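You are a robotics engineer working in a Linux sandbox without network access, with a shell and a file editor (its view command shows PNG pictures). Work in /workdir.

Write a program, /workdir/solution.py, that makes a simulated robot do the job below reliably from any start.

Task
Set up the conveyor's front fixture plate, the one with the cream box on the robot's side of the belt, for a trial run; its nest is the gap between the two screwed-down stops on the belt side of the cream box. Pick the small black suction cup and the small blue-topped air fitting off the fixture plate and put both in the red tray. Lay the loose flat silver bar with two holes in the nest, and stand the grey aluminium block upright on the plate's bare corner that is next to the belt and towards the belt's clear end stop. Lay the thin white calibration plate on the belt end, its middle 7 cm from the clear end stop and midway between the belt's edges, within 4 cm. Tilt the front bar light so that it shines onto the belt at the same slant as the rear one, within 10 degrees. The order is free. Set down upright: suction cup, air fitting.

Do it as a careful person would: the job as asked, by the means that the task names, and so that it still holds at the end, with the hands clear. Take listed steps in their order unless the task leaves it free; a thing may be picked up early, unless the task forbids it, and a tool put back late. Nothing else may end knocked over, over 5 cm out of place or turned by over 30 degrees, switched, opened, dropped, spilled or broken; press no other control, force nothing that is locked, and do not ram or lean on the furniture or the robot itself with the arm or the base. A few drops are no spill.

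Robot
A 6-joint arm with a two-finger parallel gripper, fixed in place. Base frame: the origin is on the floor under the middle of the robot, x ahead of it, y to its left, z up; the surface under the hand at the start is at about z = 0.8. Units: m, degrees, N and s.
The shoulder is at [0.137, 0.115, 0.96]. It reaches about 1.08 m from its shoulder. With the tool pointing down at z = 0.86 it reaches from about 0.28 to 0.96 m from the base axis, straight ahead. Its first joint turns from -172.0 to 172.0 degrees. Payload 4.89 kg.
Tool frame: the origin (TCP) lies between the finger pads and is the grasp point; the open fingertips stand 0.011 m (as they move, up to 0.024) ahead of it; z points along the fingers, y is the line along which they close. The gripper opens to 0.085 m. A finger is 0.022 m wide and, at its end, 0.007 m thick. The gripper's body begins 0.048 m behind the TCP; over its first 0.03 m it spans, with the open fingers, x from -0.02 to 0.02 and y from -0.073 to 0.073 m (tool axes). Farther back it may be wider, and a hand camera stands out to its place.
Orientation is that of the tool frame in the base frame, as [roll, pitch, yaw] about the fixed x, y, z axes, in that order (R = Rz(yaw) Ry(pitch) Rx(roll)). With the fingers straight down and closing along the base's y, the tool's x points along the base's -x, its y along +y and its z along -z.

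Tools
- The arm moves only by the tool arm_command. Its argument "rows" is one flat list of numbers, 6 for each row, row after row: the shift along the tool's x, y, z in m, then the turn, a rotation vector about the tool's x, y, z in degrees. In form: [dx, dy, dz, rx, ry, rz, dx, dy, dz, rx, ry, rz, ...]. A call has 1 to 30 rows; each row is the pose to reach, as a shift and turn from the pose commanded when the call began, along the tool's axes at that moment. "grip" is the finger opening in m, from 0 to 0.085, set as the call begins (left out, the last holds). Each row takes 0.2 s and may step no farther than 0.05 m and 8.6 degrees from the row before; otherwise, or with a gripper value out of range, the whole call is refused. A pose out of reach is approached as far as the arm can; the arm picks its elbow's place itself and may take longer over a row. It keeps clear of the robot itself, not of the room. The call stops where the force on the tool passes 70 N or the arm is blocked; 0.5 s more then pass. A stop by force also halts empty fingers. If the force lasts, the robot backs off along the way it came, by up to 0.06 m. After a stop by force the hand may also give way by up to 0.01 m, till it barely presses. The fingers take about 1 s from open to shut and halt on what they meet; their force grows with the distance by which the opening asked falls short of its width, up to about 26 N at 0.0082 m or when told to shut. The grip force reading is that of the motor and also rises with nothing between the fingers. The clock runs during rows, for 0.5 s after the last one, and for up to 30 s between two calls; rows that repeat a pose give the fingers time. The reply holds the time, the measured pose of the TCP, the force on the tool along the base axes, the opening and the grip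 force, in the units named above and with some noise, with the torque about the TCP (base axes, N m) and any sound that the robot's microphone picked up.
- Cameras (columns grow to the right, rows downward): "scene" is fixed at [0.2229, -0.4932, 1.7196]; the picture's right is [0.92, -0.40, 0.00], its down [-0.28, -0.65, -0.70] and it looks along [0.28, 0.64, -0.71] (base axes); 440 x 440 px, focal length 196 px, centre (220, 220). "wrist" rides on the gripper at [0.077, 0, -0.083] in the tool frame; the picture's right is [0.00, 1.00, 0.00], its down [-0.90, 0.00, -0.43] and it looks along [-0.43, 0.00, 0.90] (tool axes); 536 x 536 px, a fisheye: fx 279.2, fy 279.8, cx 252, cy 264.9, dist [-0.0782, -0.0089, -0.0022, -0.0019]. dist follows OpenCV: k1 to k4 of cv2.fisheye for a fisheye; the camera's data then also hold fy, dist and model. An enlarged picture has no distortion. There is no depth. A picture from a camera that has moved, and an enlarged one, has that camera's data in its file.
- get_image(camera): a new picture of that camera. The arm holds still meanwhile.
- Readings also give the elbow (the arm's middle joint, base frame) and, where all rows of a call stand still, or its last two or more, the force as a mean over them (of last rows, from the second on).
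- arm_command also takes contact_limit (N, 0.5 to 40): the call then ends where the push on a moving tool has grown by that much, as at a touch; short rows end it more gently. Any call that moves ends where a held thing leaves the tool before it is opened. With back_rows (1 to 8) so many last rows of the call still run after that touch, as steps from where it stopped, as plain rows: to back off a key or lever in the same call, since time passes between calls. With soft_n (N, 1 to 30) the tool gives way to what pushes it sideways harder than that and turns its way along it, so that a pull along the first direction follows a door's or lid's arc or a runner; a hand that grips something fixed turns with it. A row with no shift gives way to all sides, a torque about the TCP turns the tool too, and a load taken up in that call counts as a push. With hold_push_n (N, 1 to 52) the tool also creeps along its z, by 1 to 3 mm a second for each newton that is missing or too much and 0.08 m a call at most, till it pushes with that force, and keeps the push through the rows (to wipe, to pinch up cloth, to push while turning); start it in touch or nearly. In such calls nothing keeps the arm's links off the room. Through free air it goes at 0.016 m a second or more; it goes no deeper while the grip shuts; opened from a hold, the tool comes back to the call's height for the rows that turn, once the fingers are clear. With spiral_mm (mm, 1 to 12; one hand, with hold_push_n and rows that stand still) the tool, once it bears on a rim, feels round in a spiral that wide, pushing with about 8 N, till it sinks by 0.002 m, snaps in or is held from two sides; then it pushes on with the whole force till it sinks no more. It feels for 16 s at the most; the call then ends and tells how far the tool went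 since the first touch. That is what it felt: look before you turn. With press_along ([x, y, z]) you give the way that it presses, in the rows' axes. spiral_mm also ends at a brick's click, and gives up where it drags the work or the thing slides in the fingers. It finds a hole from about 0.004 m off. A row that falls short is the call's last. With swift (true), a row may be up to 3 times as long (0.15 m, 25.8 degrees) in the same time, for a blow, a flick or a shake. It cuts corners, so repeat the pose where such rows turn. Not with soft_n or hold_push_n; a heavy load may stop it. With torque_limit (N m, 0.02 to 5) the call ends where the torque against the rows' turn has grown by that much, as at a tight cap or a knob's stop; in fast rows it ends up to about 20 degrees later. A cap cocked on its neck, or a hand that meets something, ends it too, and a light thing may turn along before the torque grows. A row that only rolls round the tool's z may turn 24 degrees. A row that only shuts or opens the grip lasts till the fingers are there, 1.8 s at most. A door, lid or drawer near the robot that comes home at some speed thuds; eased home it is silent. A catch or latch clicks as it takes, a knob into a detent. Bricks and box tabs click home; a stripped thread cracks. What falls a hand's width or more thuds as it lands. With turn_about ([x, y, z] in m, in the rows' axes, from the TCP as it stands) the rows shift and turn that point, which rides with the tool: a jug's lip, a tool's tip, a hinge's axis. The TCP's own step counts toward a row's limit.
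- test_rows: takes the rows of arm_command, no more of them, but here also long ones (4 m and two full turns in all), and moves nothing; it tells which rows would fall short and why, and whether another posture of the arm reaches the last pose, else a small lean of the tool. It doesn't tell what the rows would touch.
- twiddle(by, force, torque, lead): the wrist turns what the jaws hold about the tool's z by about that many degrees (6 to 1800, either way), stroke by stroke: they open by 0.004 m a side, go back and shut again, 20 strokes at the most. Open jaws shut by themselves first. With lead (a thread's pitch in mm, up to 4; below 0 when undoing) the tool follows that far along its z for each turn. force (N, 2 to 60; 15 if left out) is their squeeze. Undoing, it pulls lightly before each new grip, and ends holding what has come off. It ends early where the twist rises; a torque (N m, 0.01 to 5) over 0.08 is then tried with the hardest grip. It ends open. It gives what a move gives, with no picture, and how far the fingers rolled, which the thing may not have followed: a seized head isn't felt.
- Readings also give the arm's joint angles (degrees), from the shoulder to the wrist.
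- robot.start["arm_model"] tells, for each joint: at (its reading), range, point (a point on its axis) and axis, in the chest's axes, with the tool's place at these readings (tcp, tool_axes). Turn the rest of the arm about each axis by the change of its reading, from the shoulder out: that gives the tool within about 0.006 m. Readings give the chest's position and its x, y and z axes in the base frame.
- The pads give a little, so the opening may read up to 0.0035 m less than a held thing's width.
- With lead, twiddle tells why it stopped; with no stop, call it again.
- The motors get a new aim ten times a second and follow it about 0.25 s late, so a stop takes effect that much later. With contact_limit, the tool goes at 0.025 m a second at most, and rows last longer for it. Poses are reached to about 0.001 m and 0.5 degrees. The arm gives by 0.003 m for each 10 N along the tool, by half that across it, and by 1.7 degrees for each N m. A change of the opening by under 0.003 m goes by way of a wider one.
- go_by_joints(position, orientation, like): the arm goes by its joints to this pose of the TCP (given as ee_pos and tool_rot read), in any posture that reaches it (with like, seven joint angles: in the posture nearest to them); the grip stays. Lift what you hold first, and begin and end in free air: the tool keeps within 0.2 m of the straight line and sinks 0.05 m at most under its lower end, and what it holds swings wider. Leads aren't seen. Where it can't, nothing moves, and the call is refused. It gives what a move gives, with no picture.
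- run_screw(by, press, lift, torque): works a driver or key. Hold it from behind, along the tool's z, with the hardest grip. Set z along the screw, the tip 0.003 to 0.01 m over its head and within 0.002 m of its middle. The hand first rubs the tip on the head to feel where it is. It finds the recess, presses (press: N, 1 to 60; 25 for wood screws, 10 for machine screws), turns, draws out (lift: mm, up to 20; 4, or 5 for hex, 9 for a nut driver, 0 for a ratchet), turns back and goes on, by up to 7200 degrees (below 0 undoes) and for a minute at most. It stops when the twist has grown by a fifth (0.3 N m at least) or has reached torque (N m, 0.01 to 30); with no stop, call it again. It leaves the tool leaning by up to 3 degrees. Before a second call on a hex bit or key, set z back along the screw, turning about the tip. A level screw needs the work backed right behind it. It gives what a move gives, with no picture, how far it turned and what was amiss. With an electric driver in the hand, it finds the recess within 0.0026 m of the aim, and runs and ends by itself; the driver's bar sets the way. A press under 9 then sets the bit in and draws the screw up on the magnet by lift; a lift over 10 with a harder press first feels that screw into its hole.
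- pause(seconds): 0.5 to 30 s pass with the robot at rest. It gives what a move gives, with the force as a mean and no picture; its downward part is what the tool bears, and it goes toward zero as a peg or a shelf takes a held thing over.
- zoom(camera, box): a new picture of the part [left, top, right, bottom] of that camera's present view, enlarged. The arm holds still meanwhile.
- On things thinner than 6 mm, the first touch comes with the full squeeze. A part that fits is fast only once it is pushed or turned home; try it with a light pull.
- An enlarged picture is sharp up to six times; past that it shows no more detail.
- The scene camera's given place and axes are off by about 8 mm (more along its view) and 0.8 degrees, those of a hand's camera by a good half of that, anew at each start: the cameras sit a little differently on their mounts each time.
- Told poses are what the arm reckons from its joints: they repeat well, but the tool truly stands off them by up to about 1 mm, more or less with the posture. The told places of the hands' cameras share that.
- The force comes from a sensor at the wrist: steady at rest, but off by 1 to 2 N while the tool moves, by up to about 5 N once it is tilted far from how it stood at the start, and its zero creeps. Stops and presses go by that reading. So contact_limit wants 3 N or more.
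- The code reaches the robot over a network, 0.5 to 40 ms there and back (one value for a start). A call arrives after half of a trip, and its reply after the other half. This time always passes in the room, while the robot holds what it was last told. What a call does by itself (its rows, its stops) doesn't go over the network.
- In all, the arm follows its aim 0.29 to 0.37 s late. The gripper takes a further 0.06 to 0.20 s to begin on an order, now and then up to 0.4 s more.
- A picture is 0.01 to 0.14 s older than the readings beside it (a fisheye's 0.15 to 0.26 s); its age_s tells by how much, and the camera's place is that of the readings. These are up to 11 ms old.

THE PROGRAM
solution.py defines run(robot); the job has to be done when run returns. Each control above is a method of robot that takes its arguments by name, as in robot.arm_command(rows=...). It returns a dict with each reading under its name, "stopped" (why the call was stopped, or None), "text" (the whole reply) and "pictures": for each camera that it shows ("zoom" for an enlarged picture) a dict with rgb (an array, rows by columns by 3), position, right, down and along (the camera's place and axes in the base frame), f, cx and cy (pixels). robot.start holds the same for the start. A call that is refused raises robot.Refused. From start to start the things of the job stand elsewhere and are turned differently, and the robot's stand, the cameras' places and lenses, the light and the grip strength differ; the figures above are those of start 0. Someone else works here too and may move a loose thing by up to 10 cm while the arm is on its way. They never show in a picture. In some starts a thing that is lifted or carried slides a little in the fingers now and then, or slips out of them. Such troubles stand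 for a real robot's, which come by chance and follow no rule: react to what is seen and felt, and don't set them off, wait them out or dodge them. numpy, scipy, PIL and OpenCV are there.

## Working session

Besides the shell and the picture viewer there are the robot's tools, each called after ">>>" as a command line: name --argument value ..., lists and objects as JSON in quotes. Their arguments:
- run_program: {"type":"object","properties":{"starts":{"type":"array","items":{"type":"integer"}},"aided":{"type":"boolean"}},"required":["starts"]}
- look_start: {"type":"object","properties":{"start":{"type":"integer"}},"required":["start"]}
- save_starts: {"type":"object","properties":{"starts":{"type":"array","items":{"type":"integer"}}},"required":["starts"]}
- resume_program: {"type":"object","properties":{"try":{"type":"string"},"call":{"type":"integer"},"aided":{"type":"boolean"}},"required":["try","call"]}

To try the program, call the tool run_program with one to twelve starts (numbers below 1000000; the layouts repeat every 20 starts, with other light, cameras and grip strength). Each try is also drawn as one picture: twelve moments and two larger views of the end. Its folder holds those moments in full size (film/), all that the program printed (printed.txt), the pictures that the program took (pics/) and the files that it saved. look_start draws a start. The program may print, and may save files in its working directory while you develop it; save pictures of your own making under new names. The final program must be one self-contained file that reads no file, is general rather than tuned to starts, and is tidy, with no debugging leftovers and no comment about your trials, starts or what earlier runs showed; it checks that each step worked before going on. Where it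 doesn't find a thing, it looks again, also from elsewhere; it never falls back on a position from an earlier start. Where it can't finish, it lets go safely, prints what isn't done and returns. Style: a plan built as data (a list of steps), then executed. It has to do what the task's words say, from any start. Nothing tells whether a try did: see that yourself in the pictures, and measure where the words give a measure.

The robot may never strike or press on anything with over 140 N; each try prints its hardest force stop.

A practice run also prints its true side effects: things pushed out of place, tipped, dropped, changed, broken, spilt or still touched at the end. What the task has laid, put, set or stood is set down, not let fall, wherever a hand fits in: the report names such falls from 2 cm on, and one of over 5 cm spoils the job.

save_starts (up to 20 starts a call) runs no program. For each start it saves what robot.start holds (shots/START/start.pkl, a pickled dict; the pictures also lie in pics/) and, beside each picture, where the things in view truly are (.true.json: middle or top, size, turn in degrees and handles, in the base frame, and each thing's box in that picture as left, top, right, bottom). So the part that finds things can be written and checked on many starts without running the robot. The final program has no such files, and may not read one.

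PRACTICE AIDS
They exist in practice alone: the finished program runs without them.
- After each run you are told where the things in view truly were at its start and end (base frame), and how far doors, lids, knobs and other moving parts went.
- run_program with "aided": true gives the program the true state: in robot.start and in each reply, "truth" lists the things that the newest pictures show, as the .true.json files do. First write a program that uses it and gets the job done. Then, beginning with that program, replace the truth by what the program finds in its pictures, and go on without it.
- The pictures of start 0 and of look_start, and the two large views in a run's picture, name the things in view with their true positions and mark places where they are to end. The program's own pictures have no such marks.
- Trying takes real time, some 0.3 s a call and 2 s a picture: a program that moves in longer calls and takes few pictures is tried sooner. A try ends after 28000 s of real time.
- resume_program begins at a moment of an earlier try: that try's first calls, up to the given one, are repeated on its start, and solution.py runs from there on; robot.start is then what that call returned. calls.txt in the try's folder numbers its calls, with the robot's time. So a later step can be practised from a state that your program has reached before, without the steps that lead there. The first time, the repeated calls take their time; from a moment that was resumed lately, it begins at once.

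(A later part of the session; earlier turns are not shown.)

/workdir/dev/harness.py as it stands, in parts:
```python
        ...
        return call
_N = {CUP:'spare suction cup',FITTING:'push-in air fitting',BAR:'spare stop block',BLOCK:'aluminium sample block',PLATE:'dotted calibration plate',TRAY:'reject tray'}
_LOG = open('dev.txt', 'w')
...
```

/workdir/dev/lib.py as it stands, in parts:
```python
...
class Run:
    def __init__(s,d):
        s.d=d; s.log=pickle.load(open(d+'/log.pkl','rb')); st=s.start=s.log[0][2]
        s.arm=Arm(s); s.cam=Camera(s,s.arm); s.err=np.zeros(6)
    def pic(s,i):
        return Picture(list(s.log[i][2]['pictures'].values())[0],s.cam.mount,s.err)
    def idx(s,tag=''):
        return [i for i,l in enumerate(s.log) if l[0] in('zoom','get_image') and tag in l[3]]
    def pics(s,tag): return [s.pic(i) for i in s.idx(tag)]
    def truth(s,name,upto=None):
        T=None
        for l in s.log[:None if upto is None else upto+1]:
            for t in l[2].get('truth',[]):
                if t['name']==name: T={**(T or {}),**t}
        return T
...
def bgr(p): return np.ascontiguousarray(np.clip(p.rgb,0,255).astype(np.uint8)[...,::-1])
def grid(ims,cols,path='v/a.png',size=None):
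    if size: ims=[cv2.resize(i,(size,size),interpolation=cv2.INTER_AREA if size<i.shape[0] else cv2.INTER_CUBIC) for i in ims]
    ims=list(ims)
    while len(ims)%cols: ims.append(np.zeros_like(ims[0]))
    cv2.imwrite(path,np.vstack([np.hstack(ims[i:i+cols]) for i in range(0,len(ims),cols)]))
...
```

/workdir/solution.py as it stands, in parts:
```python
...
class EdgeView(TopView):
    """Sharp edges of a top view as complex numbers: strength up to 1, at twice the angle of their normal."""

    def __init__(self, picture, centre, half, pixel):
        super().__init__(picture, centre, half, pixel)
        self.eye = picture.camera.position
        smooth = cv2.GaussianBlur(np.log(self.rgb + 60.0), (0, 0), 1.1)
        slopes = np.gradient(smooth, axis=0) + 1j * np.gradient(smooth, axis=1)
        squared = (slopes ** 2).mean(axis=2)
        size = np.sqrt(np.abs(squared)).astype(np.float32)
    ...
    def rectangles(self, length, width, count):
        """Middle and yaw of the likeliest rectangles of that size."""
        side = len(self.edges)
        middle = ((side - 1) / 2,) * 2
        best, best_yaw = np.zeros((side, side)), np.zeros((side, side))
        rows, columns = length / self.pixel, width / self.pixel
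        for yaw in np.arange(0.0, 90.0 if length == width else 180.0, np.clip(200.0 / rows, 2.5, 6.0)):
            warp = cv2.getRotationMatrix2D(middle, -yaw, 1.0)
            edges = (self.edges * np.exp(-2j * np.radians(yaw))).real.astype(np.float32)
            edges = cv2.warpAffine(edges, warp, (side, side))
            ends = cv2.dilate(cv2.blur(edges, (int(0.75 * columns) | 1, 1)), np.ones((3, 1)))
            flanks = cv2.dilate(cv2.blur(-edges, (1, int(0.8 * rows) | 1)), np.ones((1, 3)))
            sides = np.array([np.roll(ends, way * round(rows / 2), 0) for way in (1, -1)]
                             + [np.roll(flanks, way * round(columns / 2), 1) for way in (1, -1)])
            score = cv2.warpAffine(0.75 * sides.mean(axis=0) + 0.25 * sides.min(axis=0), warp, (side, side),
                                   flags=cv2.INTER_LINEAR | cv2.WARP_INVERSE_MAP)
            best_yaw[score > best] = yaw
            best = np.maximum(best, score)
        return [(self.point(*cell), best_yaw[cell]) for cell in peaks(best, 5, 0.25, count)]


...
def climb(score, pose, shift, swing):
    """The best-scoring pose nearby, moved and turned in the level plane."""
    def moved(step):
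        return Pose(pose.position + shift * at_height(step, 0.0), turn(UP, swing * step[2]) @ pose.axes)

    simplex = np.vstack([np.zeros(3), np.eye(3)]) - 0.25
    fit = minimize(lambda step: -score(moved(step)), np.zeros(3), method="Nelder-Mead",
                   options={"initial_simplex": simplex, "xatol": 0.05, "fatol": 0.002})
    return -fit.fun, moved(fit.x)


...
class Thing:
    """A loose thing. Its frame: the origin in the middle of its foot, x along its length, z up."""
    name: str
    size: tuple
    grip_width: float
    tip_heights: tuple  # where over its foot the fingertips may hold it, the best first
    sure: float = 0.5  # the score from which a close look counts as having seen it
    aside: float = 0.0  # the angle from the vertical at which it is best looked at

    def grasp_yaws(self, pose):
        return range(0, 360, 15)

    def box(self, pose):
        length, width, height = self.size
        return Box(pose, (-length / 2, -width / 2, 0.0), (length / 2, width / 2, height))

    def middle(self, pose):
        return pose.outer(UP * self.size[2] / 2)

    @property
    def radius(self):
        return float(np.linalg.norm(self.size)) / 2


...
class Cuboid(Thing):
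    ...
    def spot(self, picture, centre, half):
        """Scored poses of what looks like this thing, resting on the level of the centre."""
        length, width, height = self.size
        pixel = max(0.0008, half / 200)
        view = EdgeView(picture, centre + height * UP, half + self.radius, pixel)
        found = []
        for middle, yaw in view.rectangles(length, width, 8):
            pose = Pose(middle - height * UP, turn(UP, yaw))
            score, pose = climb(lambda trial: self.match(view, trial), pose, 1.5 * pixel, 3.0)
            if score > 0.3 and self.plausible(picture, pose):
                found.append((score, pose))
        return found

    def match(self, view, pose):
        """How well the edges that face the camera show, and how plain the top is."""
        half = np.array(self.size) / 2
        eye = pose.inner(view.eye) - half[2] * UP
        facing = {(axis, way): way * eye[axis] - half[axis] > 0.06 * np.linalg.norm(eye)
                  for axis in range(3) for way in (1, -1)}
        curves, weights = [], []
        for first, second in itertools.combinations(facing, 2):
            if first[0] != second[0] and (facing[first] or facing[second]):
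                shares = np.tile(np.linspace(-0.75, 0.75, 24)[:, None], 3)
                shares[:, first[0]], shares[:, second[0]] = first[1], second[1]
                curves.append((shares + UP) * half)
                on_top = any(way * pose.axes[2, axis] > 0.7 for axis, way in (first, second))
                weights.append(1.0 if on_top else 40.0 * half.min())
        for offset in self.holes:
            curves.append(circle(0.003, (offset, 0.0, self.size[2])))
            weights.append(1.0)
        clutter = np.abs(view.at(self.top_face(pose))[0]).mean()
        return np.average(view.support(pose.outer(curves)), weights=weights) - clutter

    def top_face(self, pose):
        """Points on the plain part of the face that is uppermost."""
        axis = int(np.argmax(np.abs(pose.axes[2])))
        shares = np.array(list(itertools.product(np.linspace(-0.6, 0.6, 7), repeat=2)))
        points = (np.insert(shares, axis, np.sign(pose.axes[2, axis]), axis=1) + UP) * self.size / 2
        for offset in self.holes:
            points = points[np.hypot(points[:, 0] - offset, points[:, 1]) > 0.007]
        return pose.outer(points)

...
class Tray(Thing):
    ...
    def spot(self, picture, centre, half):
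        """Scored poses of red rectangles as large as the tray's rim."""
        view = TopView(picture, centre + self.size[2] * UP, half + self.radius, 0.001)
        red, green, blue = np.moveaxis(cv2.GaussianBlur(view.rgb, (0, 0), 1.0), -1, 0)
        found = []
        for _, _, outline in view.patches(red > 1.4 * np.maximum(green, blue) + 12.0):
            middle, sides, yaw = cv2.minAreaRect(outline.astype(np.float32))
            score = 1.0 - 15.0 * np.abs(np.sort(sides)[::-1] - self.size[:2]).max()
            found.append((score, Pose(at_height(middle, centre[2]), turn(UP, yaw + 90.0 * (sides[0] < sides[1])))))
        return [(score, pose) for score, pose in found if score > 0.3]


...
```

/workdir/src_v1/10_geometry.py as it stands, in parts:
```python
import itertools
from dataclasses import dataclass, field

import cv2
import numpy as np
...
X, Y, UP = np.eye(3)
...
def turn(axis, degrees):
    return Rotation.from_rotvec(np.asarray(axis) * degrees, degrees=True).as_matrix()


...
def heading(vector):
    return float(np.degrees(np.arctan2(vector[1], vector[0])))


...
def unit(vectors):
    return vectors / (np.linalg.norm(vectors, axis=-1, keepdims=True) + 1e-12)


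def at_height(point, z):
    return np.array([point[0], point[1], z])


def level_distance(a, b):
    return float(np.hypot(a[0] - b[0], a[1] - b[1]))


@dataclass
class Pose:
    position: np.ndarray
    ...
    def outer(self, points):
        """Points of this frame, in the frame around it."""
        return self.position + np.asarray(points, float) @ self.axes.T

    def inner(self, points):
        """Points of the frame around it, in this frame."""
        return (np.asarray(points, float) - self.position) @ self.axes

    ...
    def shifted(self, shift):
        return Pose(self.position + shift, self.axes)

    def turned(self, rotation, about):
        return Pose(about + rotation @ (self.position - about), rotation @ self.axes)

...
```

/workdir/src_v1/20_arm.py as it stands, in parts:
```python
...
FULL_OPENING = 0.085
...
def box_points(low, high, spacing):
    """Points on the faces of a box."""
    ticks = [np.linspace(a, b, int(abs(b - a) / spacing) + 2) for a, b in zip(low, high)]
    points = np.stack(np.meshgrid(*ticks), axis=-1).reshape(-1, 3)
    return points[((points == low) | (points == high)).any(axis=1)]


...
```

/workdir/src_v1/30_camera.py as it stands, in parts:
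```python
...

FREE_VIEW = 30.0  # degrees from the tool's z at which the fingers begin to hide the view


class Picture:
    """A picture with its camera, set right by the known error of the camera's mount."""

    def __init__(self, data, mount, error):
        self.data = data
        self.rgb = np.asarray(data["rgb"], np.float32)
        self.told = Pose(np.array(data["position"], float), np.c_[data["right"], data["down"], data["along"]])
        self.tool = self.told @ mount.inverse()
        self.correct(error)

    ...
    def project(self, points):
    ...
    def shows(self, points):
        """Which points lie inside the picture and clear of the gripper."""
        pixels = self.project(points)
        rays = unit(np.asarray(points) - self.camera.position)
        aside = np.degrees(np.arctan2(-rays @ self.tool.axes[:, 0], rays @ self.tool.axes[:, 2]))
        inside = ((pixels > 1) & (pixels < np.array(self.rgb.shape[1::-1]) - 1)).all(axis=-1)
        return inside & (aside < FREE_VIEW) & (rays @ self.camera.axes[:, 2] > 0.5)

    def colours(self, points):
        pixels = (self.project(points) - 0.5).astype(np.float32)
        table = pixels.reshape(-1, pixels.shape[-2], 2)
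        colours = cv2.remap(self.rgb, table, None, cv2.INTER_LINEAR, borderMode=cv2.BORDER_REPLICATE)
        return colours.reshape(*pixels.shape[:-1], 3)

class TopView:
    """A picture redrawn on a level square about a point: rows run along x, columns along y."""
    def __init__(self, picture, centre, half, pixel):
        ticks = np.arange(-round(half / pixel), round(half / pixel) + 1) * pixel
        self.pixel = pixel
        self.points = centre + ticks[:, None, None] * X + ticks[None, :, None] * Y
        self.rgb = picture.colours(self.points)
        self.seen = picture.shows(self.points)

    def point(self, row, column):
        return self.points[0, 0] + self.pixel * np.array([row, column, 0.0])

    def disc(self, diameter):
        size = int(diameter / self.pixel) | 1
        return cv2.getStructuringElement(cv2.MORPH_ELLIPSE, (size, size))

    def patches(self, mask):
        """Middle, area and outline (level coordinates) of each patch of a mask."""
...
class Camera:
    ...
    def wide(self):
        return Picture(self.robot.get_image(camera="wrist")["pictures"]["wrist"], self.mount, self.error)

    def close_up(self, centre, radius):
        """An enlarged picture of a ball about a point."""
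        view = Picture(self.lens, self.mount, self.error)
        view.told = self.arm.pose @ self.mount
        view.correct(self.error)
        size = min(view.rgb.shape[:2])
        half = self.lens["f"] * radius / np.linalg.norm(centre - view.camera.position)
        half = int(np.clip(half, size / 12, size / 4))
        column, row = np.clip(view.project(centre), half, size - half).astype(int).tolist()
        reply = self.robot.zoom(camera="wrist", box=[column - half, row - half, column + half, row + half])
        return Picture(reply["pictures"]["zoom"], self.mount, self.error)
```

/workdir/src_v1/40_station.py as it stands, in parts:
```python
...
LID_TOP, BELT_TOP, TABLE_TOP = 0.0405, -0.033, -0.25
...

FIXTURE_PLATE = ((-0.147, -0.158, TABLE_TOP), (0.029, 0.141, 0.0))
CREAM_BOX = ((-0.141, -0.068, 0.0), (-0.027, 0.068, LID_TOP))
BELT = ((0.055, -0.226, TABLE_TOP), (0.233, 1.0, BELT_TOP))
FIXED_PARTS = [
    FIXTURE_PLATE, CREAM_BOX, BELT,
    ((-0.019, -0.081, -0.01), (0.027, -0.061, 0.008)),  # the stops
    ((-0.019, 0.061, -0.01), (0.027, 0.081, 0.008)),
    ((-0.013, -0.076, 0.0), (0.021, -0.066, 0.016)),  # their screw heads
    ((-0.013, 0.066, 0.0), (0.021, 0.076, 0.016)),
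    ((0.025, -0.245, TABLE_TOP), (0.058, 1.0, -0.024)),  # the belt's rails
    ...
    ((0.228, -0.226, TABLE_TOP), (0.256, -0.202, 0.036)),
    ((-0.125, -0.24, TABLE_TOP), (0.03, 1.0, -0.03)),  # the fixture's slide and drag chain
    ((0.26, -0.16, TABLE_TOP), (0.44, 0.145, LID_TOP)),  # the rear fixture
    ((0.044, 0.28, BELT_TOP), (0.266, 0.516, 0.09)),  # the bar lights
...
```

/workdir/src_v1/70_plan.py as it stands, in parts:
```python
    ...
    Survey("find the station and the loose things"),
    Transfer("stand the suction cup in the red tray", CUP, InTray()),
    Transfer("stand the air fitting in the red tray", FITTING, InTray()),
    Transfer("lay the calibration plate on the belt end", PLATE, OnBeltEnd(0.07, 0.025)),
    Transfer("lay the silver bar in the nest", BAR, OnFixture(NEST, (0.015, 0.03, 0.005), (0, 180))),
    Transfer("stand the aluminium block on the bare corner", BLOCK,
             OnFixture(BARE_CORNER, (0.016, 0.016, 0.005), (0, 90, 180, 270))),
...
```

View /workdir/v/a.png

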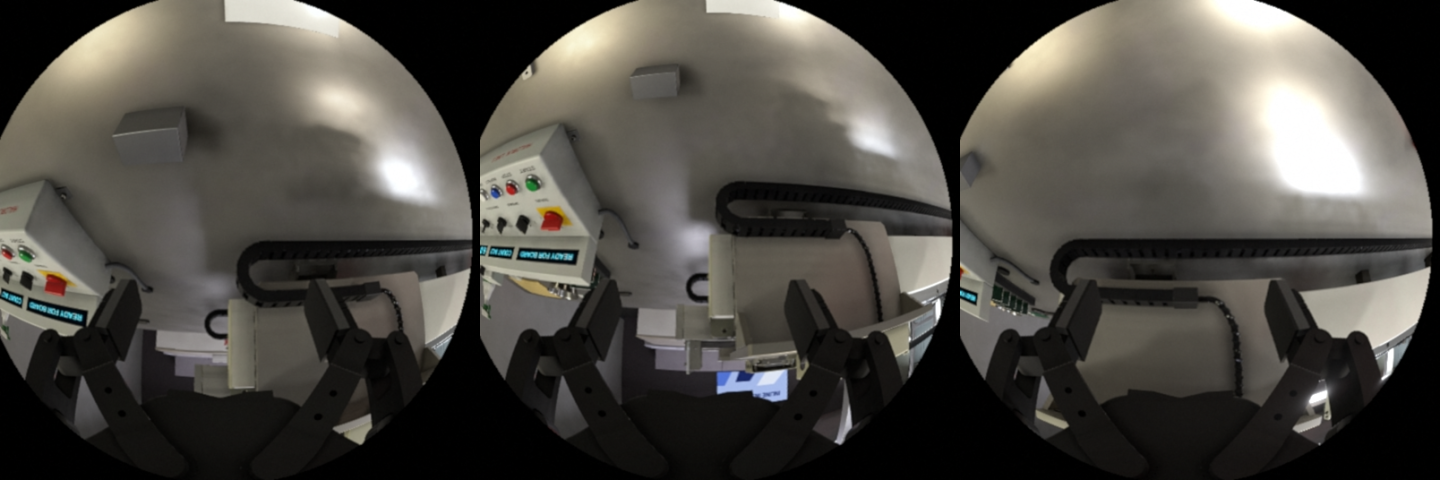

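```bash
cd /workdir
python3 - <<'E'
import re
p='src/30_camera.py'; s=open(p).read()
s=s.replace('''FREE_VIEW = 30.0  # degrees from the tool's z at which the fingers begin to hide the view
''','''FREE_VIEW, VIEW_BETWEEN_FINGERS = 30.0, 46.0  # degrees from the tool's z up to which the gripper hides nothing
''')
s=s.replace('''    def __init__(self, data, mount, error):
        self.data = data
''','''    def __init__(self, data, mount, error, opening=0.0):
        self.data, self.opening = data, opening
''')
s=s.replace('''        aside = np.degrees(np.arctan2(-rays @ self.tool.axes[:, 0], rays @ self.tool.axes[:, 2]))
        inside = ((pixels > 1) & (pixels < np.array(self.rgb.shape[1::-1]) - 1)).all(axis=-1)
        return inside & (aside < FREE_VIEW) & (rays @ self.camera.axes[:, 2] > 0.5)

    def colours(self, points):
        pixels = (self.project(points) - 0.5).astype(np.float32)
        table = pixels.reshape(-1, pixels.shape[-2], 2)
        colours = cv2.remap(self.rgb, table, None, cv2.INTER_LINEAR, borderMode=cv2.BORDER_REPLICATE)
''','''        x, y, z = np.moveaxis(rays @ self.tool.axes, -1, 0)
        free = np.where(np.abs(y) < 4.4 * self.opening * z, VIEW_BETWEEN_FINGERS, FREE_VIEW)
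        inside = ((pixels > 1) & (pixels < np.array(self.rgb.shape[1::-1]) - 1)).all(axis=-1)
        return inside & (np.degrees(np.arctan2(-x, z)) < free) & (rays @ self.camera.axes[:, 2] > 0.5)

    def colours(self, points, blur=0.0):
        pixels = (self.project(points) - 0.5).astype(np.float32)
        table = pixels.reshape(-1, pixels.shape[-2], 2)
        rgb = cv2.GaussianBlur(self.rgb, (0, 0), blur) if blur > 0.5 else self.rgb
        colours = cv2.remap(rgb, table, None, cv2.INTER_LINEAR, borderMode=cv2.BORDER_REPLICATE)
''')
s=s.replace('''        self.pixel = pixel
        self.points = centre + ticks[:, None, None] * X + ticks[None, :, None] * Y
        self.rgb = picture.colours(self.points)
        self.seen = picture.shows(self.points)

    def point(self, row, column):
        return self.points[0, 0] + self.pixel * np.array([row, column, 0.0])
''','''        self.pixel, self.eye = pixel, picture.camera.position
        self.points = centre + ticks[:, None, None] * X + ticks[None, :, None] * Y
        self.rgb = picture.colours(self.points, 0.4 * pixel * picture.data["f"] / np.linalg.norm(centre - self.eye))
        self.seen = picture.shows(self.points)

    def point(self, row, column):
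        return self.points[0, 0] + self.pixel * np.array([row, column, 0.0])

    def along_rays(self, points, z):
        """Where the rays through these points meet that height."""
        rays = points - self.eye
        return self.eye + rays * ((z - self.eye[2]) / rays[..., 2:])

    def cells(self, points):
        """Where points of any height show, as complex numbers: row + i column."""
        return (self.along_rays(points, self.points[0, 0, 2]) - self.points[0, 0]) @ [1, 1j, 0] / self.pixel
''')
s=s.replace('''        return Picture(self.robot.get_image(camera="wrist")["pictures"]["wrist"], self.mount, self.error)
''','''        reply = self.robot.get_image(camera="wrist")
        return Picture(reply["pictures"]["wrist"], self.mount, self.error, self.arm.opening)
''')
s=s.replace('''reply["pictures"]["zoom"], self.mount, self.error)''','''reply["pictures"]["zoom"], self.mount, self.error, self.arm.opening)''')
open(p,'w').write(s)
p='dev/lib.py'; s=open(p).read()
s=s.replace("s.err=np.zeros(6)\n","s.err=np.zeros(6)\n        try:\n            p,a,s.err=pickle.load(open(d+'/cal.pkl','rb')); s.st=Pose(p,a)\n        except OSError: pass\n",1)
s=s.replace("s.cam.mount,s.err)","s.cam.mount,s.err,next(l[2]['opening'] for l in s.log[i::-1] if 'opening' in l[2]))")
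open(p,'w').write(s)
p='src/40_station.py'; s=open(p).read()
s=s.replace('''FIXTURE_PLATE = ((-0.147, -0.158, TABLE_TOP), (0.029, 0.141, 0.0))
CREAM_BOX = ((-0.141, -0.068, 0.0), (-0.027, 0.068, LID_TOP))
BELT = ((0.055, -0.226, TABLE_TOP), (0.233, 1.0, BELT_TOP))
FIXED_PARTS = [
    FIXTURE_PLATE, CREAM_BOX, BELT,
''','''FIXED_PARTS = [
    ((-0.535, -1.2, -1.05), (0.8, 1.2, TABLE_TOP)),  # the table
    ((-0.147, -0.158, -0.15), (0.029, 0.141, 0.0)),  # the fixture plate
    ((-0.141, -0.068, 0.0), (-0.027, 0.068, LID_TOP)),  # the cream box
    ((0.055, -0.226, TABLE_TOP), (0.233, 1.0, BELT_TOP)),  # the belt
''')
s=s.replace('''    ((-0.125, -0.24, TABLE_TOP), (0.03, 1.0, -0.03)),  # the fixture's slide and drag chain
''','''    ((-0.098, -0.21, TABLE_TOP), (0.03, 1.0, -0.05)),  # the fixture's slide and drag chain
    ((-0.135, -0.205, -0.17), (0.03, -0.15, -0.018)),
''')
open(p,'w').write(s)
E
cat > src/50_things.py <<'E'
# ---------------------------------------------------------------- the loose things


def sample(image, cells):
    return ndimage.map_coordinates(image, [cells.real, cells.imag], order=1, mode="nearest")


def peaks(score, spacing, least, count):
    cells = np.argwhere((score == ndimage.maximum_filter(score, spacing)) & (score > least))
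    return sorted(map(tuple, cells), key=lambda cell: -score[cell])[:count]


def circle(radius, centre, count=24):
    angles = np.arange(count) * 2 * np.pi / count
    return np.asarray(centre) + radius * np.c_[np.cos(angles), np.sin(angles), np.zeros(count)]


def climb(score, pose, about, shift, swing):
    """The best-scoring pose nearby, moved in the level plane and turned about a point."""
    def moved(step):
        return pose.turned(turn(UP, swing * step[2]), about).shifted(shift * at_height(step, 0.0))

    simplex = np.vstack([np.zeros(3), np.eye(3)]) - 0.25
    return moved(minimize(lambda step: -score(moved(step)), np.zeros(3), method="Nelder-Mead",
                          options={"initial_simplex": simplex, "xatol": 0.08, "fatol": 0.004, "maxfev": 80}).x)


class EdgeView(TopView):
    """Sharp edges of a top view as complex numbers: strength up to 1, at twice the angle of their normal."""

    def __init__(self, picture, centre, half, pixel):
        super().__init__(picture, centre, half, pixel)
        smooth = cv2.GaussianBlur(np.log(self.rgb + 60.0), (0, 0), 0.9)
        slopes = np.gradient(smooth, axis=0) + 1j * np.gradient(smooth, axis=1)
        squared = (slopes ** 2).mean(axis=2)
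        size = np.sqrt(np.abs(squared)).astype(np.float32)
        ridge = cv2.morphologyEx(size, cv2.MORPH_TOPHAT, self.disc(9 * pixel))
        strength = ridge ** 2 / (cv2.dilate(ridge, self.disc(5 * pixel)) ** 2 + 0.005 ** 2)
        self.edges = 1.4 * ndimage.gaussian_filter(strength * self.seen * squared / (np.abs(squared) + 1e-12), 0.9)

    def along(self, cells, tangents):
        """How well an edge runs through each cell in that direction, up to 1."""
        return -(sample(self.edges, cells) * np.exp(-2j * np.angle(tangents))).real

    def support(self, curves, slack=0):
        """How well each curve (a row of points) runs along an edge that is at most slack cells away."""
        cells = self.cells(curves)
        tangents = np.exp(1j * np.angle(np.gradient(cells, axis=-1)))
        asides = 1j * tangents * np.arange(-slack, slack + 0.1, 0.5)[:, None, None]
        return self.along(cells + asides, tangents).mean(axis=-1).max(axis=0)

    def rectangles(self, length, width, allowed, count):
        """Middle and yaw of the likeliest rectangles of that size."""
        side = len(self.edges)
        middle = ((side - 1) / 2,) * 2
        best, best_yaw = np.zeros((side, side), np.float32), np.zeros((side, side))
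        rows, columns = length / self.pixel, width / self.pixel
        for yaw in np.arange(0.0, 90.0 if np.isclose(length, width) else 180.0, np.clip(200.0 / rows, 2.5, 6.0)):
            warp = cv2.getRotationMatrix2D(middle, -yaw, 1.0)
            edges = (self.edges * np.exp(-2j * np.radians(yaw))).real.astype(np.float32)
            edges = cv2.warpAffine(edges, warp, (side, side))
            ends = cv2.dilate(cv2.blur(edges, (int(0.75 * columns) | 1, 1)), np.ones((3, 1)))
            flanks = cv2.dilate(cv2.blur(-edges, (1, int(0.8 * rows) | 1)), np.ones((1, 3)))
            sides = np.array([np.roll(ends, way * round(rows / 2), 0) for way in (1, -1)]
                             + [np.roll(flanks, way * round(columns / 2), 1) for way in (1, -1)])
            score = cv2.warpAffine(0.75 * sides.mean(axis=0) + 0.25 * sides.min(axis=0), warp, (side, side),
                                   flags=cv2.INTER_LINEAR | cv2.WARP_INVERSE_MAP)
            best_yaw[score > best] = yaw
            best = np.maximum(best, score)
        return [(self.point(*cell), best_yaw[cell]) for cell in peaks(best * allowed, 5, 0.22, count)]

    def outline(self, points):
        """Evenly spaced cells round a convex body as it shows, with their outward normals."""
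        cells = self.cells(points)
        hull = cv2.convexHull(np.c_[cells.real, cells.imag].astype(np.float32))[:, 0] @ [1, 1j]
        hull = np.r_[hull, hull[0]]
        run = np.r_[0.0, np.cumsum(np.abs(np.diff(hull)))]
        cells = np.interp(np.linspace(0.0, run[-1], 40, endpoint=False), run, hull)
        return cells, -1j * np.exp(1j * np.angle(np.roll(cells, -1) - np.roll(cells, 1)))


@dataclass
class Hold:
    """A way to hold a thing: the point between the pads, their gap, the heading of the line they close along."""
    point: np.ndarray
    width: float
    heading: float
    cost: float = 0.0


@dataclass(eq=False)
class Thing:
    """A loose thing. Its frame: the origin in the middle of its foot, x along its length, z up."""
    name: str
    size: tuple
    tipped: tuple = ()  # its axes in the other ways that it can come to rest

    @cached_property
    def points(self):
        box = self.box(None)
        return box_points(box.low, box.high, 0.008)

    @property
    def radius(self):
        return float(np.linalg.norm(self.size)) / 2

    def box(self, pose):
        length, width, height = self.size
        return Box(pose, (-length / 2, -width / 2, 0.0), (length / 2, width / 2, height))

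    def solids(self, pose):
        return [self.box(pose)]

    def untouchable(self, pose):
        """The parts of it that the fingers must keep off."""
        return []

    def middle(self, pose):
        return pose.outer(UP * self.size[2] / 2)

    def foot(self, pose):
        """The point of the surface under its middle."""
        return at_height(self.middle(pose), pose.outer(self.points)[:, 2].min())

    def resting(self, foot, axes):
        return Pose(foot - self.foot(Pose(np.zeros(3), axes)), axes)

    def lookalikes(self, pose):
        return [pose]


@dataclass(eq=False)
class Cuboid(Thing):
    holes: tuple = ()
    least_brightness: float = 20.0

    def lookalikes(self, pose):
        return [pose] if is_upright(pose) else [pose, pose @ Pose(self.size[2] * UP, turn(X, 180.0))]

    def holds(self, pose):
        point = pose.outer(0.6 * self.size[2] * UP)
        return [Hold(point, width, heading(axis) + side, 100.0 * (width - min(self.size[:2])))
                for axis, width in zip(pose.axes.T, self.size) if abs(axis[2]) < 0.5 and width < FULL_OPENING - 0.01
                for side in (0.0, 180.0)]

    def spot(self, picture, centre, half, on_level):
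        """Scored poses of what looks like this thing, resting on the level of the centre."""
        found = []
        for axes in (np.eye(3), *self.tipped):
            length, width, height = np.abs(axes) @ self.size
            view = EdgeView(picture, centre + height * UP, half + self.radius, max(0.0006, half / 220))
            for middle, yaw in view.rectangles(length, width, on_level(view.points), 5):
                pose = self.resting(middle - height * UP, turn(UP, yaw) @ axes)
                pose = climb(lambda trial: self.match(view, trial, 0), pose, middle, 1.5 * view.pixel, 3.0)
                if self.plausible(picture, pose):
                    found.append((self.match(view, pose, 1.5), pose))
        return found

    def match(self, view, pose, slack):
        """How well the edges that face the camera show, and how plain the top is."""
        half = np.array(self.size) / 2
        eye = pose.inner(view.eye) - half[2] * UP
        facing = {(axis, way): way * eye[axis] - half[axis] > 0.06 * np.linalg.norm(eye)
                  for axis in range(3) for way in (1, -1)}
        curves, weights = [], []
        for first, second in itertools.combinations(facing, 2):
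            if first[0] != second[0] and (facing[first] or facing[second]):
                shares = np.tile(np.linspace(-0.75, 0.75, 24)[:, None], 3)
                shares[:, first[0]], shares[:, second[0]] = first[1], second[1]
                curves.append((shares + UP) * half)
                on_top = any(way * pose.axes[2, axis] > 0.7 for axis, way in (first, second))
                weights.append(1.0 if on_top else 40.0 * half.min())
        for offset in self.holes:
            curves.append(circle(0.003, (offset, 0.0, self.size[2] * (eye[2] > 0))))
            weights.append(1.0)
        support = view.support(pose.outer(curves), slack)
        if not slack:
            return np.average(support, weights=weights)
        support = np.minimum(support / 0.7, 1.0)
        clutter = np.abs(sample(view.edges, view.cells(self.top_face(pose)))).mean()
        return 0.7 * np.average(support, weights=weights) + 0.3 * support[np.equal(weights, 1.0)].min() - clutter

    def top_face(self, pose):
        """Points on the plain part of the face that is uppermost."""
        axis = int(np.argmax(np.abs(pose.axes[2])))
        shares = np.array(list(itertools.product(np.linspace(-0.65, 0.65, 11), repeat=2)))
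        points = (np.insert(shares, axis, np.sign(pose.axes[2, axis]), axis=1) + UP) * self.size / 2
        for offset in self.holes:
            points = points[np.hypot(points[:, 0] - offset, points[:, 1]) > 0.006]
        return pose.outer(points)

    def plausible(self, picture, pose):
        top = np.median(picture.colours(self.top_face(pose)), axis=0)
        return top.mean() > self.least_brightness and top.min() > 0.5 * top.max()


@dataclass(eq=False)
class RoundThing(Thing):
    """Parts on one axis, each given as (height, radius) rings: tinted ones, and a metal one that it is held by."""
    tinted: tuple = ()
    metal: tuple = ()
    tint: object = None  # how strongly colours have the tint; a step of 1 sets it off clearly
    held_at: float = 0.0

    @cached_property
    def parts(self):
        return [np.vstack([circle(radius, height * UP) for height, radius in rings])
                for rings in (*self.tinted, self.metal)]

    @cached_property
    def points(self):
        return np.vstack(self.parts)

    def untouchable(self, pose):
        """Its rings that are wider than the metal part, each as a star of thin boxes."""
        return [Box(pose @ Pose(height * UP, turn(UP, yaw)), (-radius, -0.4 * radius, 0.0), (radius, 0.4 * radius, 0.0))
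                for rings in self.tinted for height, radius in np.linspace(rings[0], rings[-1], 4)
                if radius > self.metal[0][1] + 0.002 for yaw in range(0, 180, 45)]

    def holds(self, pose):
        point, width, axis = pose.outer(self.held_at * UP), 2 * self.metal[0][1], heading(pose.axes[:, 2])
        if is_upright(pose):
            return [Hold(point, width, yaw) for yaw in range(0, 360, 15)]
        return ([Hold(point, width, axis + side) for side in (90.0, 270.0)]
                + [Hold(self.middle(pose), self.size[2], axis + side, 3.0) for side in (0.0, 180.0)])

    def spot(self, picture, centre, half, on_level):
        """Scored poses of what looks like this thing, resting on the level of the centre."""
        view = EdgeView(picture, centre + 0.008 * UP, half + 2 * self.radius, max(0.0004, half / 300))
        tint = self.tint(cv2.GaussianBlur(view.rgb, (0, 0), 0.8))
        blobs = cv2.GaussianBlur(tint, (0, 0), 0.003 / view.pixel) - cv2.GaussianBlur(tint, (0, 0), 0.009 / view.pixel)
        steps = np.arange(-0.006, 0.0061, 0.001) / view.pixel
        shifts = (steps + 1j * steps[:, None]).reshape(-1, 1)
        rests = [np.eye(3)] + [turn(UP, yaw) @ axes for axes in self.tipped for yaw in range(0, 360, 15)]
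        found = []
        for cell in peaks(blobs * view.seen * ndimage.maximum_filter(on_level(view.points), 15), 15, 0.15, 8):
            guesses = []
            for axes in rests:
                pose = self.resting(centre, axes)
                mark = pose.outer(self.parts[0].mean(axis=0))
                pose = pose.shifted(view.along_rays(view.point(*cell), mark[2]) - mark)
                scores = self.match(view, tint, pose, shifts)
                shift = shifts[np.argmax(scores), 0] * view.pixel
                guesses.append((scores.max(), pose.shifted([shift.real, shift.imag, 0.0])))
            for score, pose in (guesses[0], max(guesses[1:], key=lambda guess: guess[0])):
                if score > 0.4:
                    pose = climb(lambda trial: self.match(view, tint, trial), pose, self.middle(pose), 0.001, 8.0)
                    found.append((self.match(view, tint, pose), pose))
        return found

    def match(self, view, tint, pose, shifts=0.0):
        """How well the tint ends at the tinted parts' outline, and edges run round the metal part."""
        outlines = [view.outline(pose.outer(part)) for part in self.parts]
        ranges = [np.linalg.norm(pose.outer(part.mean(axis=0)) - view.eye) for part in self.parts]
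        total, count = 0.0, 0.0
        for index, (cells, normals) in enumerate(outlines):
            for other, (rim, outward) in enumerate(outlines):
                if other != index and (other < len(self.tinted) or ranges[other] < ranges[index]):
                    clear = ((cells[:, None] - rim) / outward).real.max(axis=1) > 0.0008 / view.pixel
                    cells, normals = cells[clear], normals[clear]
            cells, step = cells + shifts, normals * 0.0011 / view.pixel
            if index < len(self.tinted):
                inside = sample(tint, cells - step)
                weight, marks = 1.0, np.clip(np.minimum(inside, inside - sample(tint, cells + step)), -1.0, 1.0)
            else:
                weight, marks = 0.5, np.max([view.along(cells + share * step, 1j * normals)
                                             for share in (-0.6, 0.0, 0.4)], axis=0)
            total, count = total + weight * marks.sum(axis=-1), count + weight * len(normals)
        return total / count


def blackness(rgb):
    return np.log(190.0 / (rgb.max(axis=-1) + 10.0)) / 0.55


def blueness(rgb):
    return np.log((rgb[..., 2] + 15.0) / (rgb[..., :2].max(axis=-1) + 15.0)) / 0.4


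class Tray(Thing):
    FLOOR, WALL = 0.0035, 0.005

    def solids(self, pose):
        x, y, height = self.size[0] / 2, self.size[1] / 2, self.size[2]
        return [Box(pose, (-x, -y, 0.0), high) for high in
                ((x, y, self.FLOOR), (self.WALL - x, y, height), (x, self.WALL - y, height))
                ] + [Box(pose, low, (x, y, height)) for low in ((x - self.WALL, -y, 0.0), (-x, y - self.WALL, 0.0))]

    def spot(self, picture, centre, half, on_level):
        """Scored poses of red rectangles as large as the tray's rim."""
        view = TopView(picture, centre + self.size[2] * UP, half + self.radius, 0.001)
        red, green, blue = np.moveaxis(cv2.GaussianBlur(view.rgb, (0, 0), 1.0), -1, 0)
        found = []
        for _, _, outline in view.patches(red > 1.4 * np.maximum(green, blue) + 12.0):
            middle, sides, yaw = cv2.minAreaRect(outline.astype(np.float32))
            score = 1.0 - 15.0 * np.abs(np.sort(sides)[::-1] - self.size[:2]).max()
            found.append((score, Pose(at_height(middle, centre[2]), turn(UP, yaw + 90.0 * (sides[0] < sides[1])))))
        return found


CUP = RoundThing("suction cup", (0.0205, 0.0205, 0.024), (turn(Y, 104.5),), tint=blackness, held_at=0.019,
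                 tinted=(((0.0, 0.0102), (0.001, 0.0102), (0.005, 0.005)), ((0.005, 0.005), (0.009, 0.005))),
                 metal=((0.009, 0.004), (0.024, 0.004)))
FITTING = RoundThing("air fitting", (0.015, 0.015, 0.021), (turn(Y, 90.0),), tint=blueness, held_at=0.0125,
                     tinted=(((0.017, 0.006), (0.021, 0.006)),), metal=((0.0, 0.0074), (0.016, 0.0074)))
BAR = Cuboid("silver bar", (0.046, 0.019, 0.008), (turn(X, 90.0),), holes=(-0.012, 0.012))
BLOCK = Cuboid("aluminium block", (0.03, 0.03, 0.046), (turn(Y, 90.0),))
PLATE = Cuboid("calibration plate", (0.1, 0.07, 0.004), least_brightness=100.0)
TRAY = Tray("red tray", (0.172, 0.122, 0.028))


E
python3 - <<'E'
p='/workdir/src/10_geometry.py'; s=open(p).read()
s=s.replace("from dataclasses import dataclass, field\n","from dataclasses import dataclass, field\nfrom functools import cached_property, lru_cache\n")
s=s.replace('''@dataclass
class Box:''','''def is_upright(pose):
    return pose.axes[2, 2] > 0.9


@dataclass
class Box:''')
open(p,'w').write(s)
E
cat > dev/evalspot.py <<'E'
import sys,time
exec(open('/workdir/dev/lib.py').read())
N={CUP:'spare suction cup',FITTING:'push-in air fitting',BAR:'spare stop block',BLOCK:'aluminium sample block',PLATE:'dotted calibration plate'}
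def level_map(st,P,z):
    L=st.inner(P); top=np.full(L.shape[:-1],-9.0)
    for lo,hi in FIXED_PARTS:
        if lo[2]<z-st.position[2]+0.03:
            top=np.where((L[...,:2]>lo[:2]).all(-1)&(L[...,:2]<hi[:2]).all(-1),np.maximum(top,hi[2]),top)
    return abs(top+st.position[2]-z)<0.006
thing=globals()[sys.argv[1]]; mode=sys.argv[2]; dirs=sorted(sum([glob.glob('runs/'+a) for a in sys.argv[3:]],[]))
rows=[];fp=[];t0=time.time();n=0; ims=[]
def draw(pic,pose,c,label):
    im=bgr(pic).copy()
    if pose is not None:
        for q in pic.project(pose.outer(thing.points if isinstance(thing,RoundThing) else box_points(thing.box(0).low,thing.box(0).high,1))): cv2.circle(im,(int(q[0]),int(q[1])),1 if pic.data['f']>400 else 0,(0,255,0),-1)
    u,v=pic.project(c); h=pic.data['f']*(thing.radius+0.012)/np.linalg.norm(c-pic.camera.position)
    im=cv2.resize(cv2.getRectSubPix(im,(int(2*h),)*2,(float(u),float(v))),(200,200)); cv2.putText(im,label,(2,12),0,0.4,(0,255,255)); return im
for d in dirs:
    r=Run(d); seen=set()
    for i in r.idx():
        if (r.log[i][0]=='zoom')!=(mode=='z') or 'inhand' in r.log[i][3] or 'survey' in r.log[i][3] or 'measure' in r.log[i][3]: continue
        pic=r.pic(i); T=next((t for t in r.log[i][2].get('truth',[]) if t['name']==N[thing]),None)
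        Tl=T or r.truth(N[thing],i) or r.truth(N[thing])
        if Tl is None: continue
        c=np.array(Tl['centre'])
        key=(tuple(pic.camera.position.round(2)),tuple(c.round(2)),round(pic.data['f'],-2))
        if key in seen: continue
        seen.add(key)
        z=c[2]-thing.middle(thing.resting(np.zeros(3),thing.tipped[0] if 45<Tl['tilt']<135 else np.eye(3)))[2]
        vis=T is not None and pic.shows(circle(thing.radius*0.9,c)).all()
        if mode=='z':
            if not vis or np.linalg.norm(c-pic.camera.position)>0.45: continue
            jobs=[(at_height(c+[0.004,-0.003,0],z),0.025)]
        else:
            e=pic.camera.position; loc=r.st.inner(e)
            zs=[0.0,LID_TOP,BELT_TOP] if loc[0]>-0.2 else [TABLE_TOP]
            jobs=[(at_height(e,r.st.position[2]+q),min(0.8*(loc[2]-q),0.26 if q<-0.1 else 0.18)) for q in zs]
        for centre,half in jobs:
            on=(lambda P:level_map(r.st,P,centre[2])) if mode=='w' else (lambda P:np.ones(P.shape[:-1],bool))
            f=sorted(thing.spot(pic,centre,half,on),key=lambda e:-e[0]); n+=1
            f=[(s,p) for s,p in f if on(thing.foot(p))]
            good=[(s,p) for s,p in f if level_distance(thing.middle(p),c)<0.012 and abs(z-centre[2])<0.01]
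            bad=[(s,p) for s,p in f if np.linalg.norm(np.cross(unit(thing.middle(p)-pic.camera.position),c-pic.camera.position))>0.02]
            if vis and abs(z-centre[2])<0.01 and np.abs(c-centre)[:2].max()<half:
                s,p=good[0] if good else (0,None)
                ok=p is not None and is_upright(p)==(not 45<Tl['tilt']<135)
                rows.append((s if ok else -s,level_distance(thing.middle(p),c)*1000 if p else 0,draw(pic,p,c,f'{d[-2:]}:{i} {s:.2f} {"" if ok else "WRONG"}'),Tl['tilt']))
            if bad: fp.append((bad[0][0],draw(pic,bad[0][1],thing.middle(bad[0][1]),f'FP {d[-2:]}:{i} {bad[0][0]:.2f} {is_upright(bad[0][1])}')))
rows.sort(key=lambda r:r[0]); fp.sort(key=lambda r:-r[0])
print(thing.name,mode,len(rows),'true',np.round([r[0] for r in rows[:10]],2),'med',round(np.median([r[0] for r in rows]),2),'tipped',np.round([r[0] for r in rows if 45<r[3]<135][:8],2),'err',np.percentile([r[1] for r in rows],[50,90,100]).round(1),'FP',np.round([f[0] for f in fp[:8]],2),f'{(time.time()-t0)/n:.2f}s')
pad=lambda l:(l+[np.zeros((200,200,3),np.uint8)]*4)[:4]
grid(pad([r[2] for r in rows])+pad([f[1] for f in fp] if mode=='w' else [r[2] for r in rows[4:]]),8,f'v/e_{sys.argv[1]}_{mode}.png')
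E
(for t in CUP BAR PLATE; do python3 dev/evalspot.py $t z '008*' '009*' '010*'; done) & (for t in FITTING BLOCK; do python3 dev/evalspot.py $t z '008*' '009*' '010*'; done); wait
cat > dev/stack.py <<'E'
import sys,cv2,numpy as np
cv2.imwrite('v/a.png',np.vstack([cv2.imread(f) for f in sys.argv[1:]]))
E
python3 dev/stack.py v/e_*_z.png
```

```text
air fitting z 53 true [0.73 0.81 0.82 0.83 0.85 0.85 0.86 0.86 0.86 0.86] med 0.88 tipped [0.82 0.83 0.85 0.87 0.87 0.88 0.88 0.88] err [1.  1.7 3. ] FP [] 0.16s
aluminium block z 84 true [0.47 0.52 0.57 0.6  0.6  0.6  0.61 0.61 0.63 0.64] med 0.79 tipped [0.6  0.61 0.64 0.66 0.71 0.73 0.73 0.74] err [1.1 1.8 3.2] FP [0.44 0.44 0.38 0.33 0.31 0.23 0.23 0.22] 0.18s
suction cup z 64 true [0.64 0.7  0.72 0.74 0.74 0.79 0.79 0.81 0.82 0.82] med 0.96 tipped [0.64 0.72 0.74 0.74 0.79 0.81 0.82 0.82] err [1.3 2.3 3.9] FP [0.74 0.65 0.62 0.61 0.61 0.6  0.59 0.58] 0.41s
silver bar z 84 true [0.53 0.54 0.59 0.62 0.65 0.67 0.68 0.69 0.69 0.7 ] med 0.81 tipped [] err [1.  2.  2.9] FP [0.46 0.45 0.42 0.42 0.41 0.36 0.35 0.32] 0.20s
calibration plate z 31 true [0.83 0.84 0.85 0.85 0.86 0.86 0.88 0.89 0.89 0.89] med 0.93 tipped [] err [0.8 1.2 1.8] FP [0.43 0.42 0.41 0.4  0.4  0.38 0.26 0.26] 0.17s
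```

View /workdir/v/a.png

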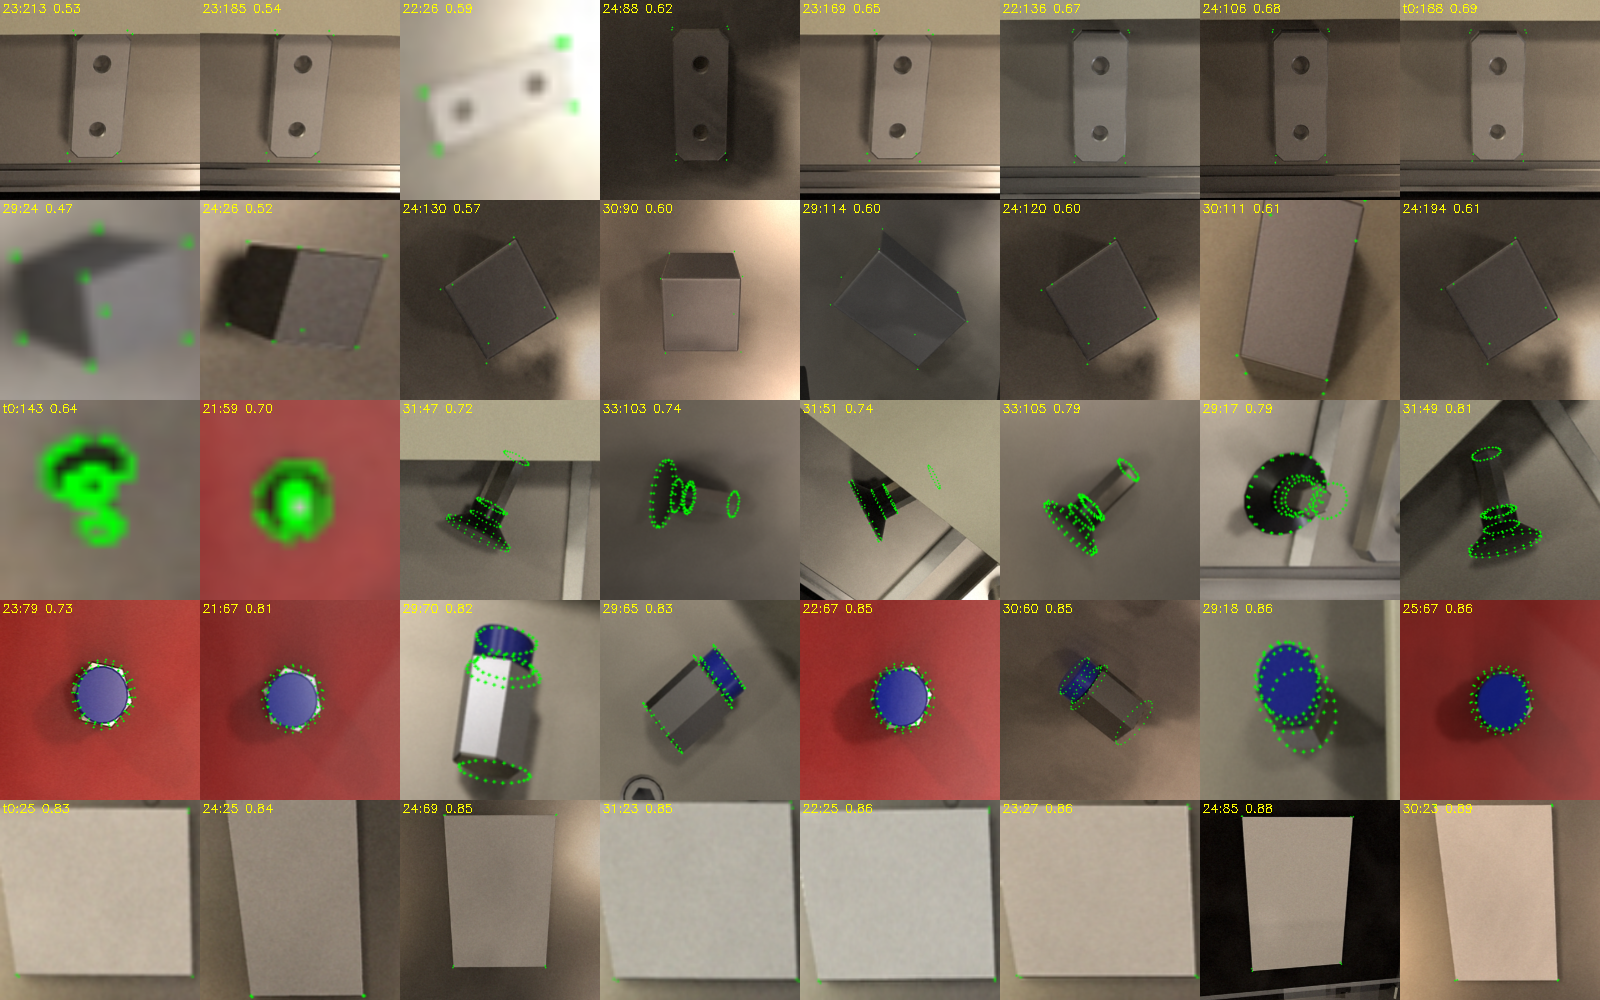

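```bash
cd /workdir && (for t in CUP PLATE; do python3 dev/evalspot.py $t w '008*' '009*' '010*'; done; python3 dev/evalspot.py FITTING w '008*' '010*') & (for t in BAR BLOCK; do python3 dev/evalspot.py $t w '008*' '009*' '010*'; done); wait; python3 dev/stack.py v/e_*_w.png
```

```text
suction cup w 34 true [0.52 0.64 0.65 0.69 0.71 0.73 0.74 0.74 0.75 0.78] med 0.88 tipped [0.52 0.64 0.65 0.69 0.71 0.73 0.74 0.74] err [1.5 2.4 2.8] FP [0.58 0.57 0.56 0.56 0.56 0.56 0.55 0.55] 0.87s
silver bar w 64 true [0.   0.   0.   0.37 0.45 0.51 0.56 0.56 0.58 0.59] med 0.71 tipped [] err [1.1 2.1 2.8] FP [0.71 0.69 0.55 0.51 0.5  0.5  0.5  0.49] 1.01s
calibration plate w 35 true [0.39 0.44 0.45 0.54 0.59 0.6  0.6  0.68 0.69 0.73] med 0.85 tipped [] err [0.8 1.6 2.1] FP [0.7  0.57 0.53 0.52 0.5  0.48 0.48 0.47] 0.85s
aluminium block w 69 true [-0.32 -0.31 -0.18 -0.17  0.    0.    0.    0.    0.    0.  ] med 0.69 tipped [0.45 0.47 0.56 0.59 0.59 0.61 0.63 0.64] err [ 1.2  2.2 11.1] FP [0.6  0.59 0.58 0.57 0.56 0.56 0.55 0.47] 0.95s
air fitting w 25 true [0.54 0.55 0.71 0.72 0.72 0.72 0.73 0.74 0.75 0.77] med 0.83 tipped [0.55 0.72 0.72 0.73 0.74 0.75 0.82 0.83] err [1.4 2.6 3.6] FP [] 0.56s
```

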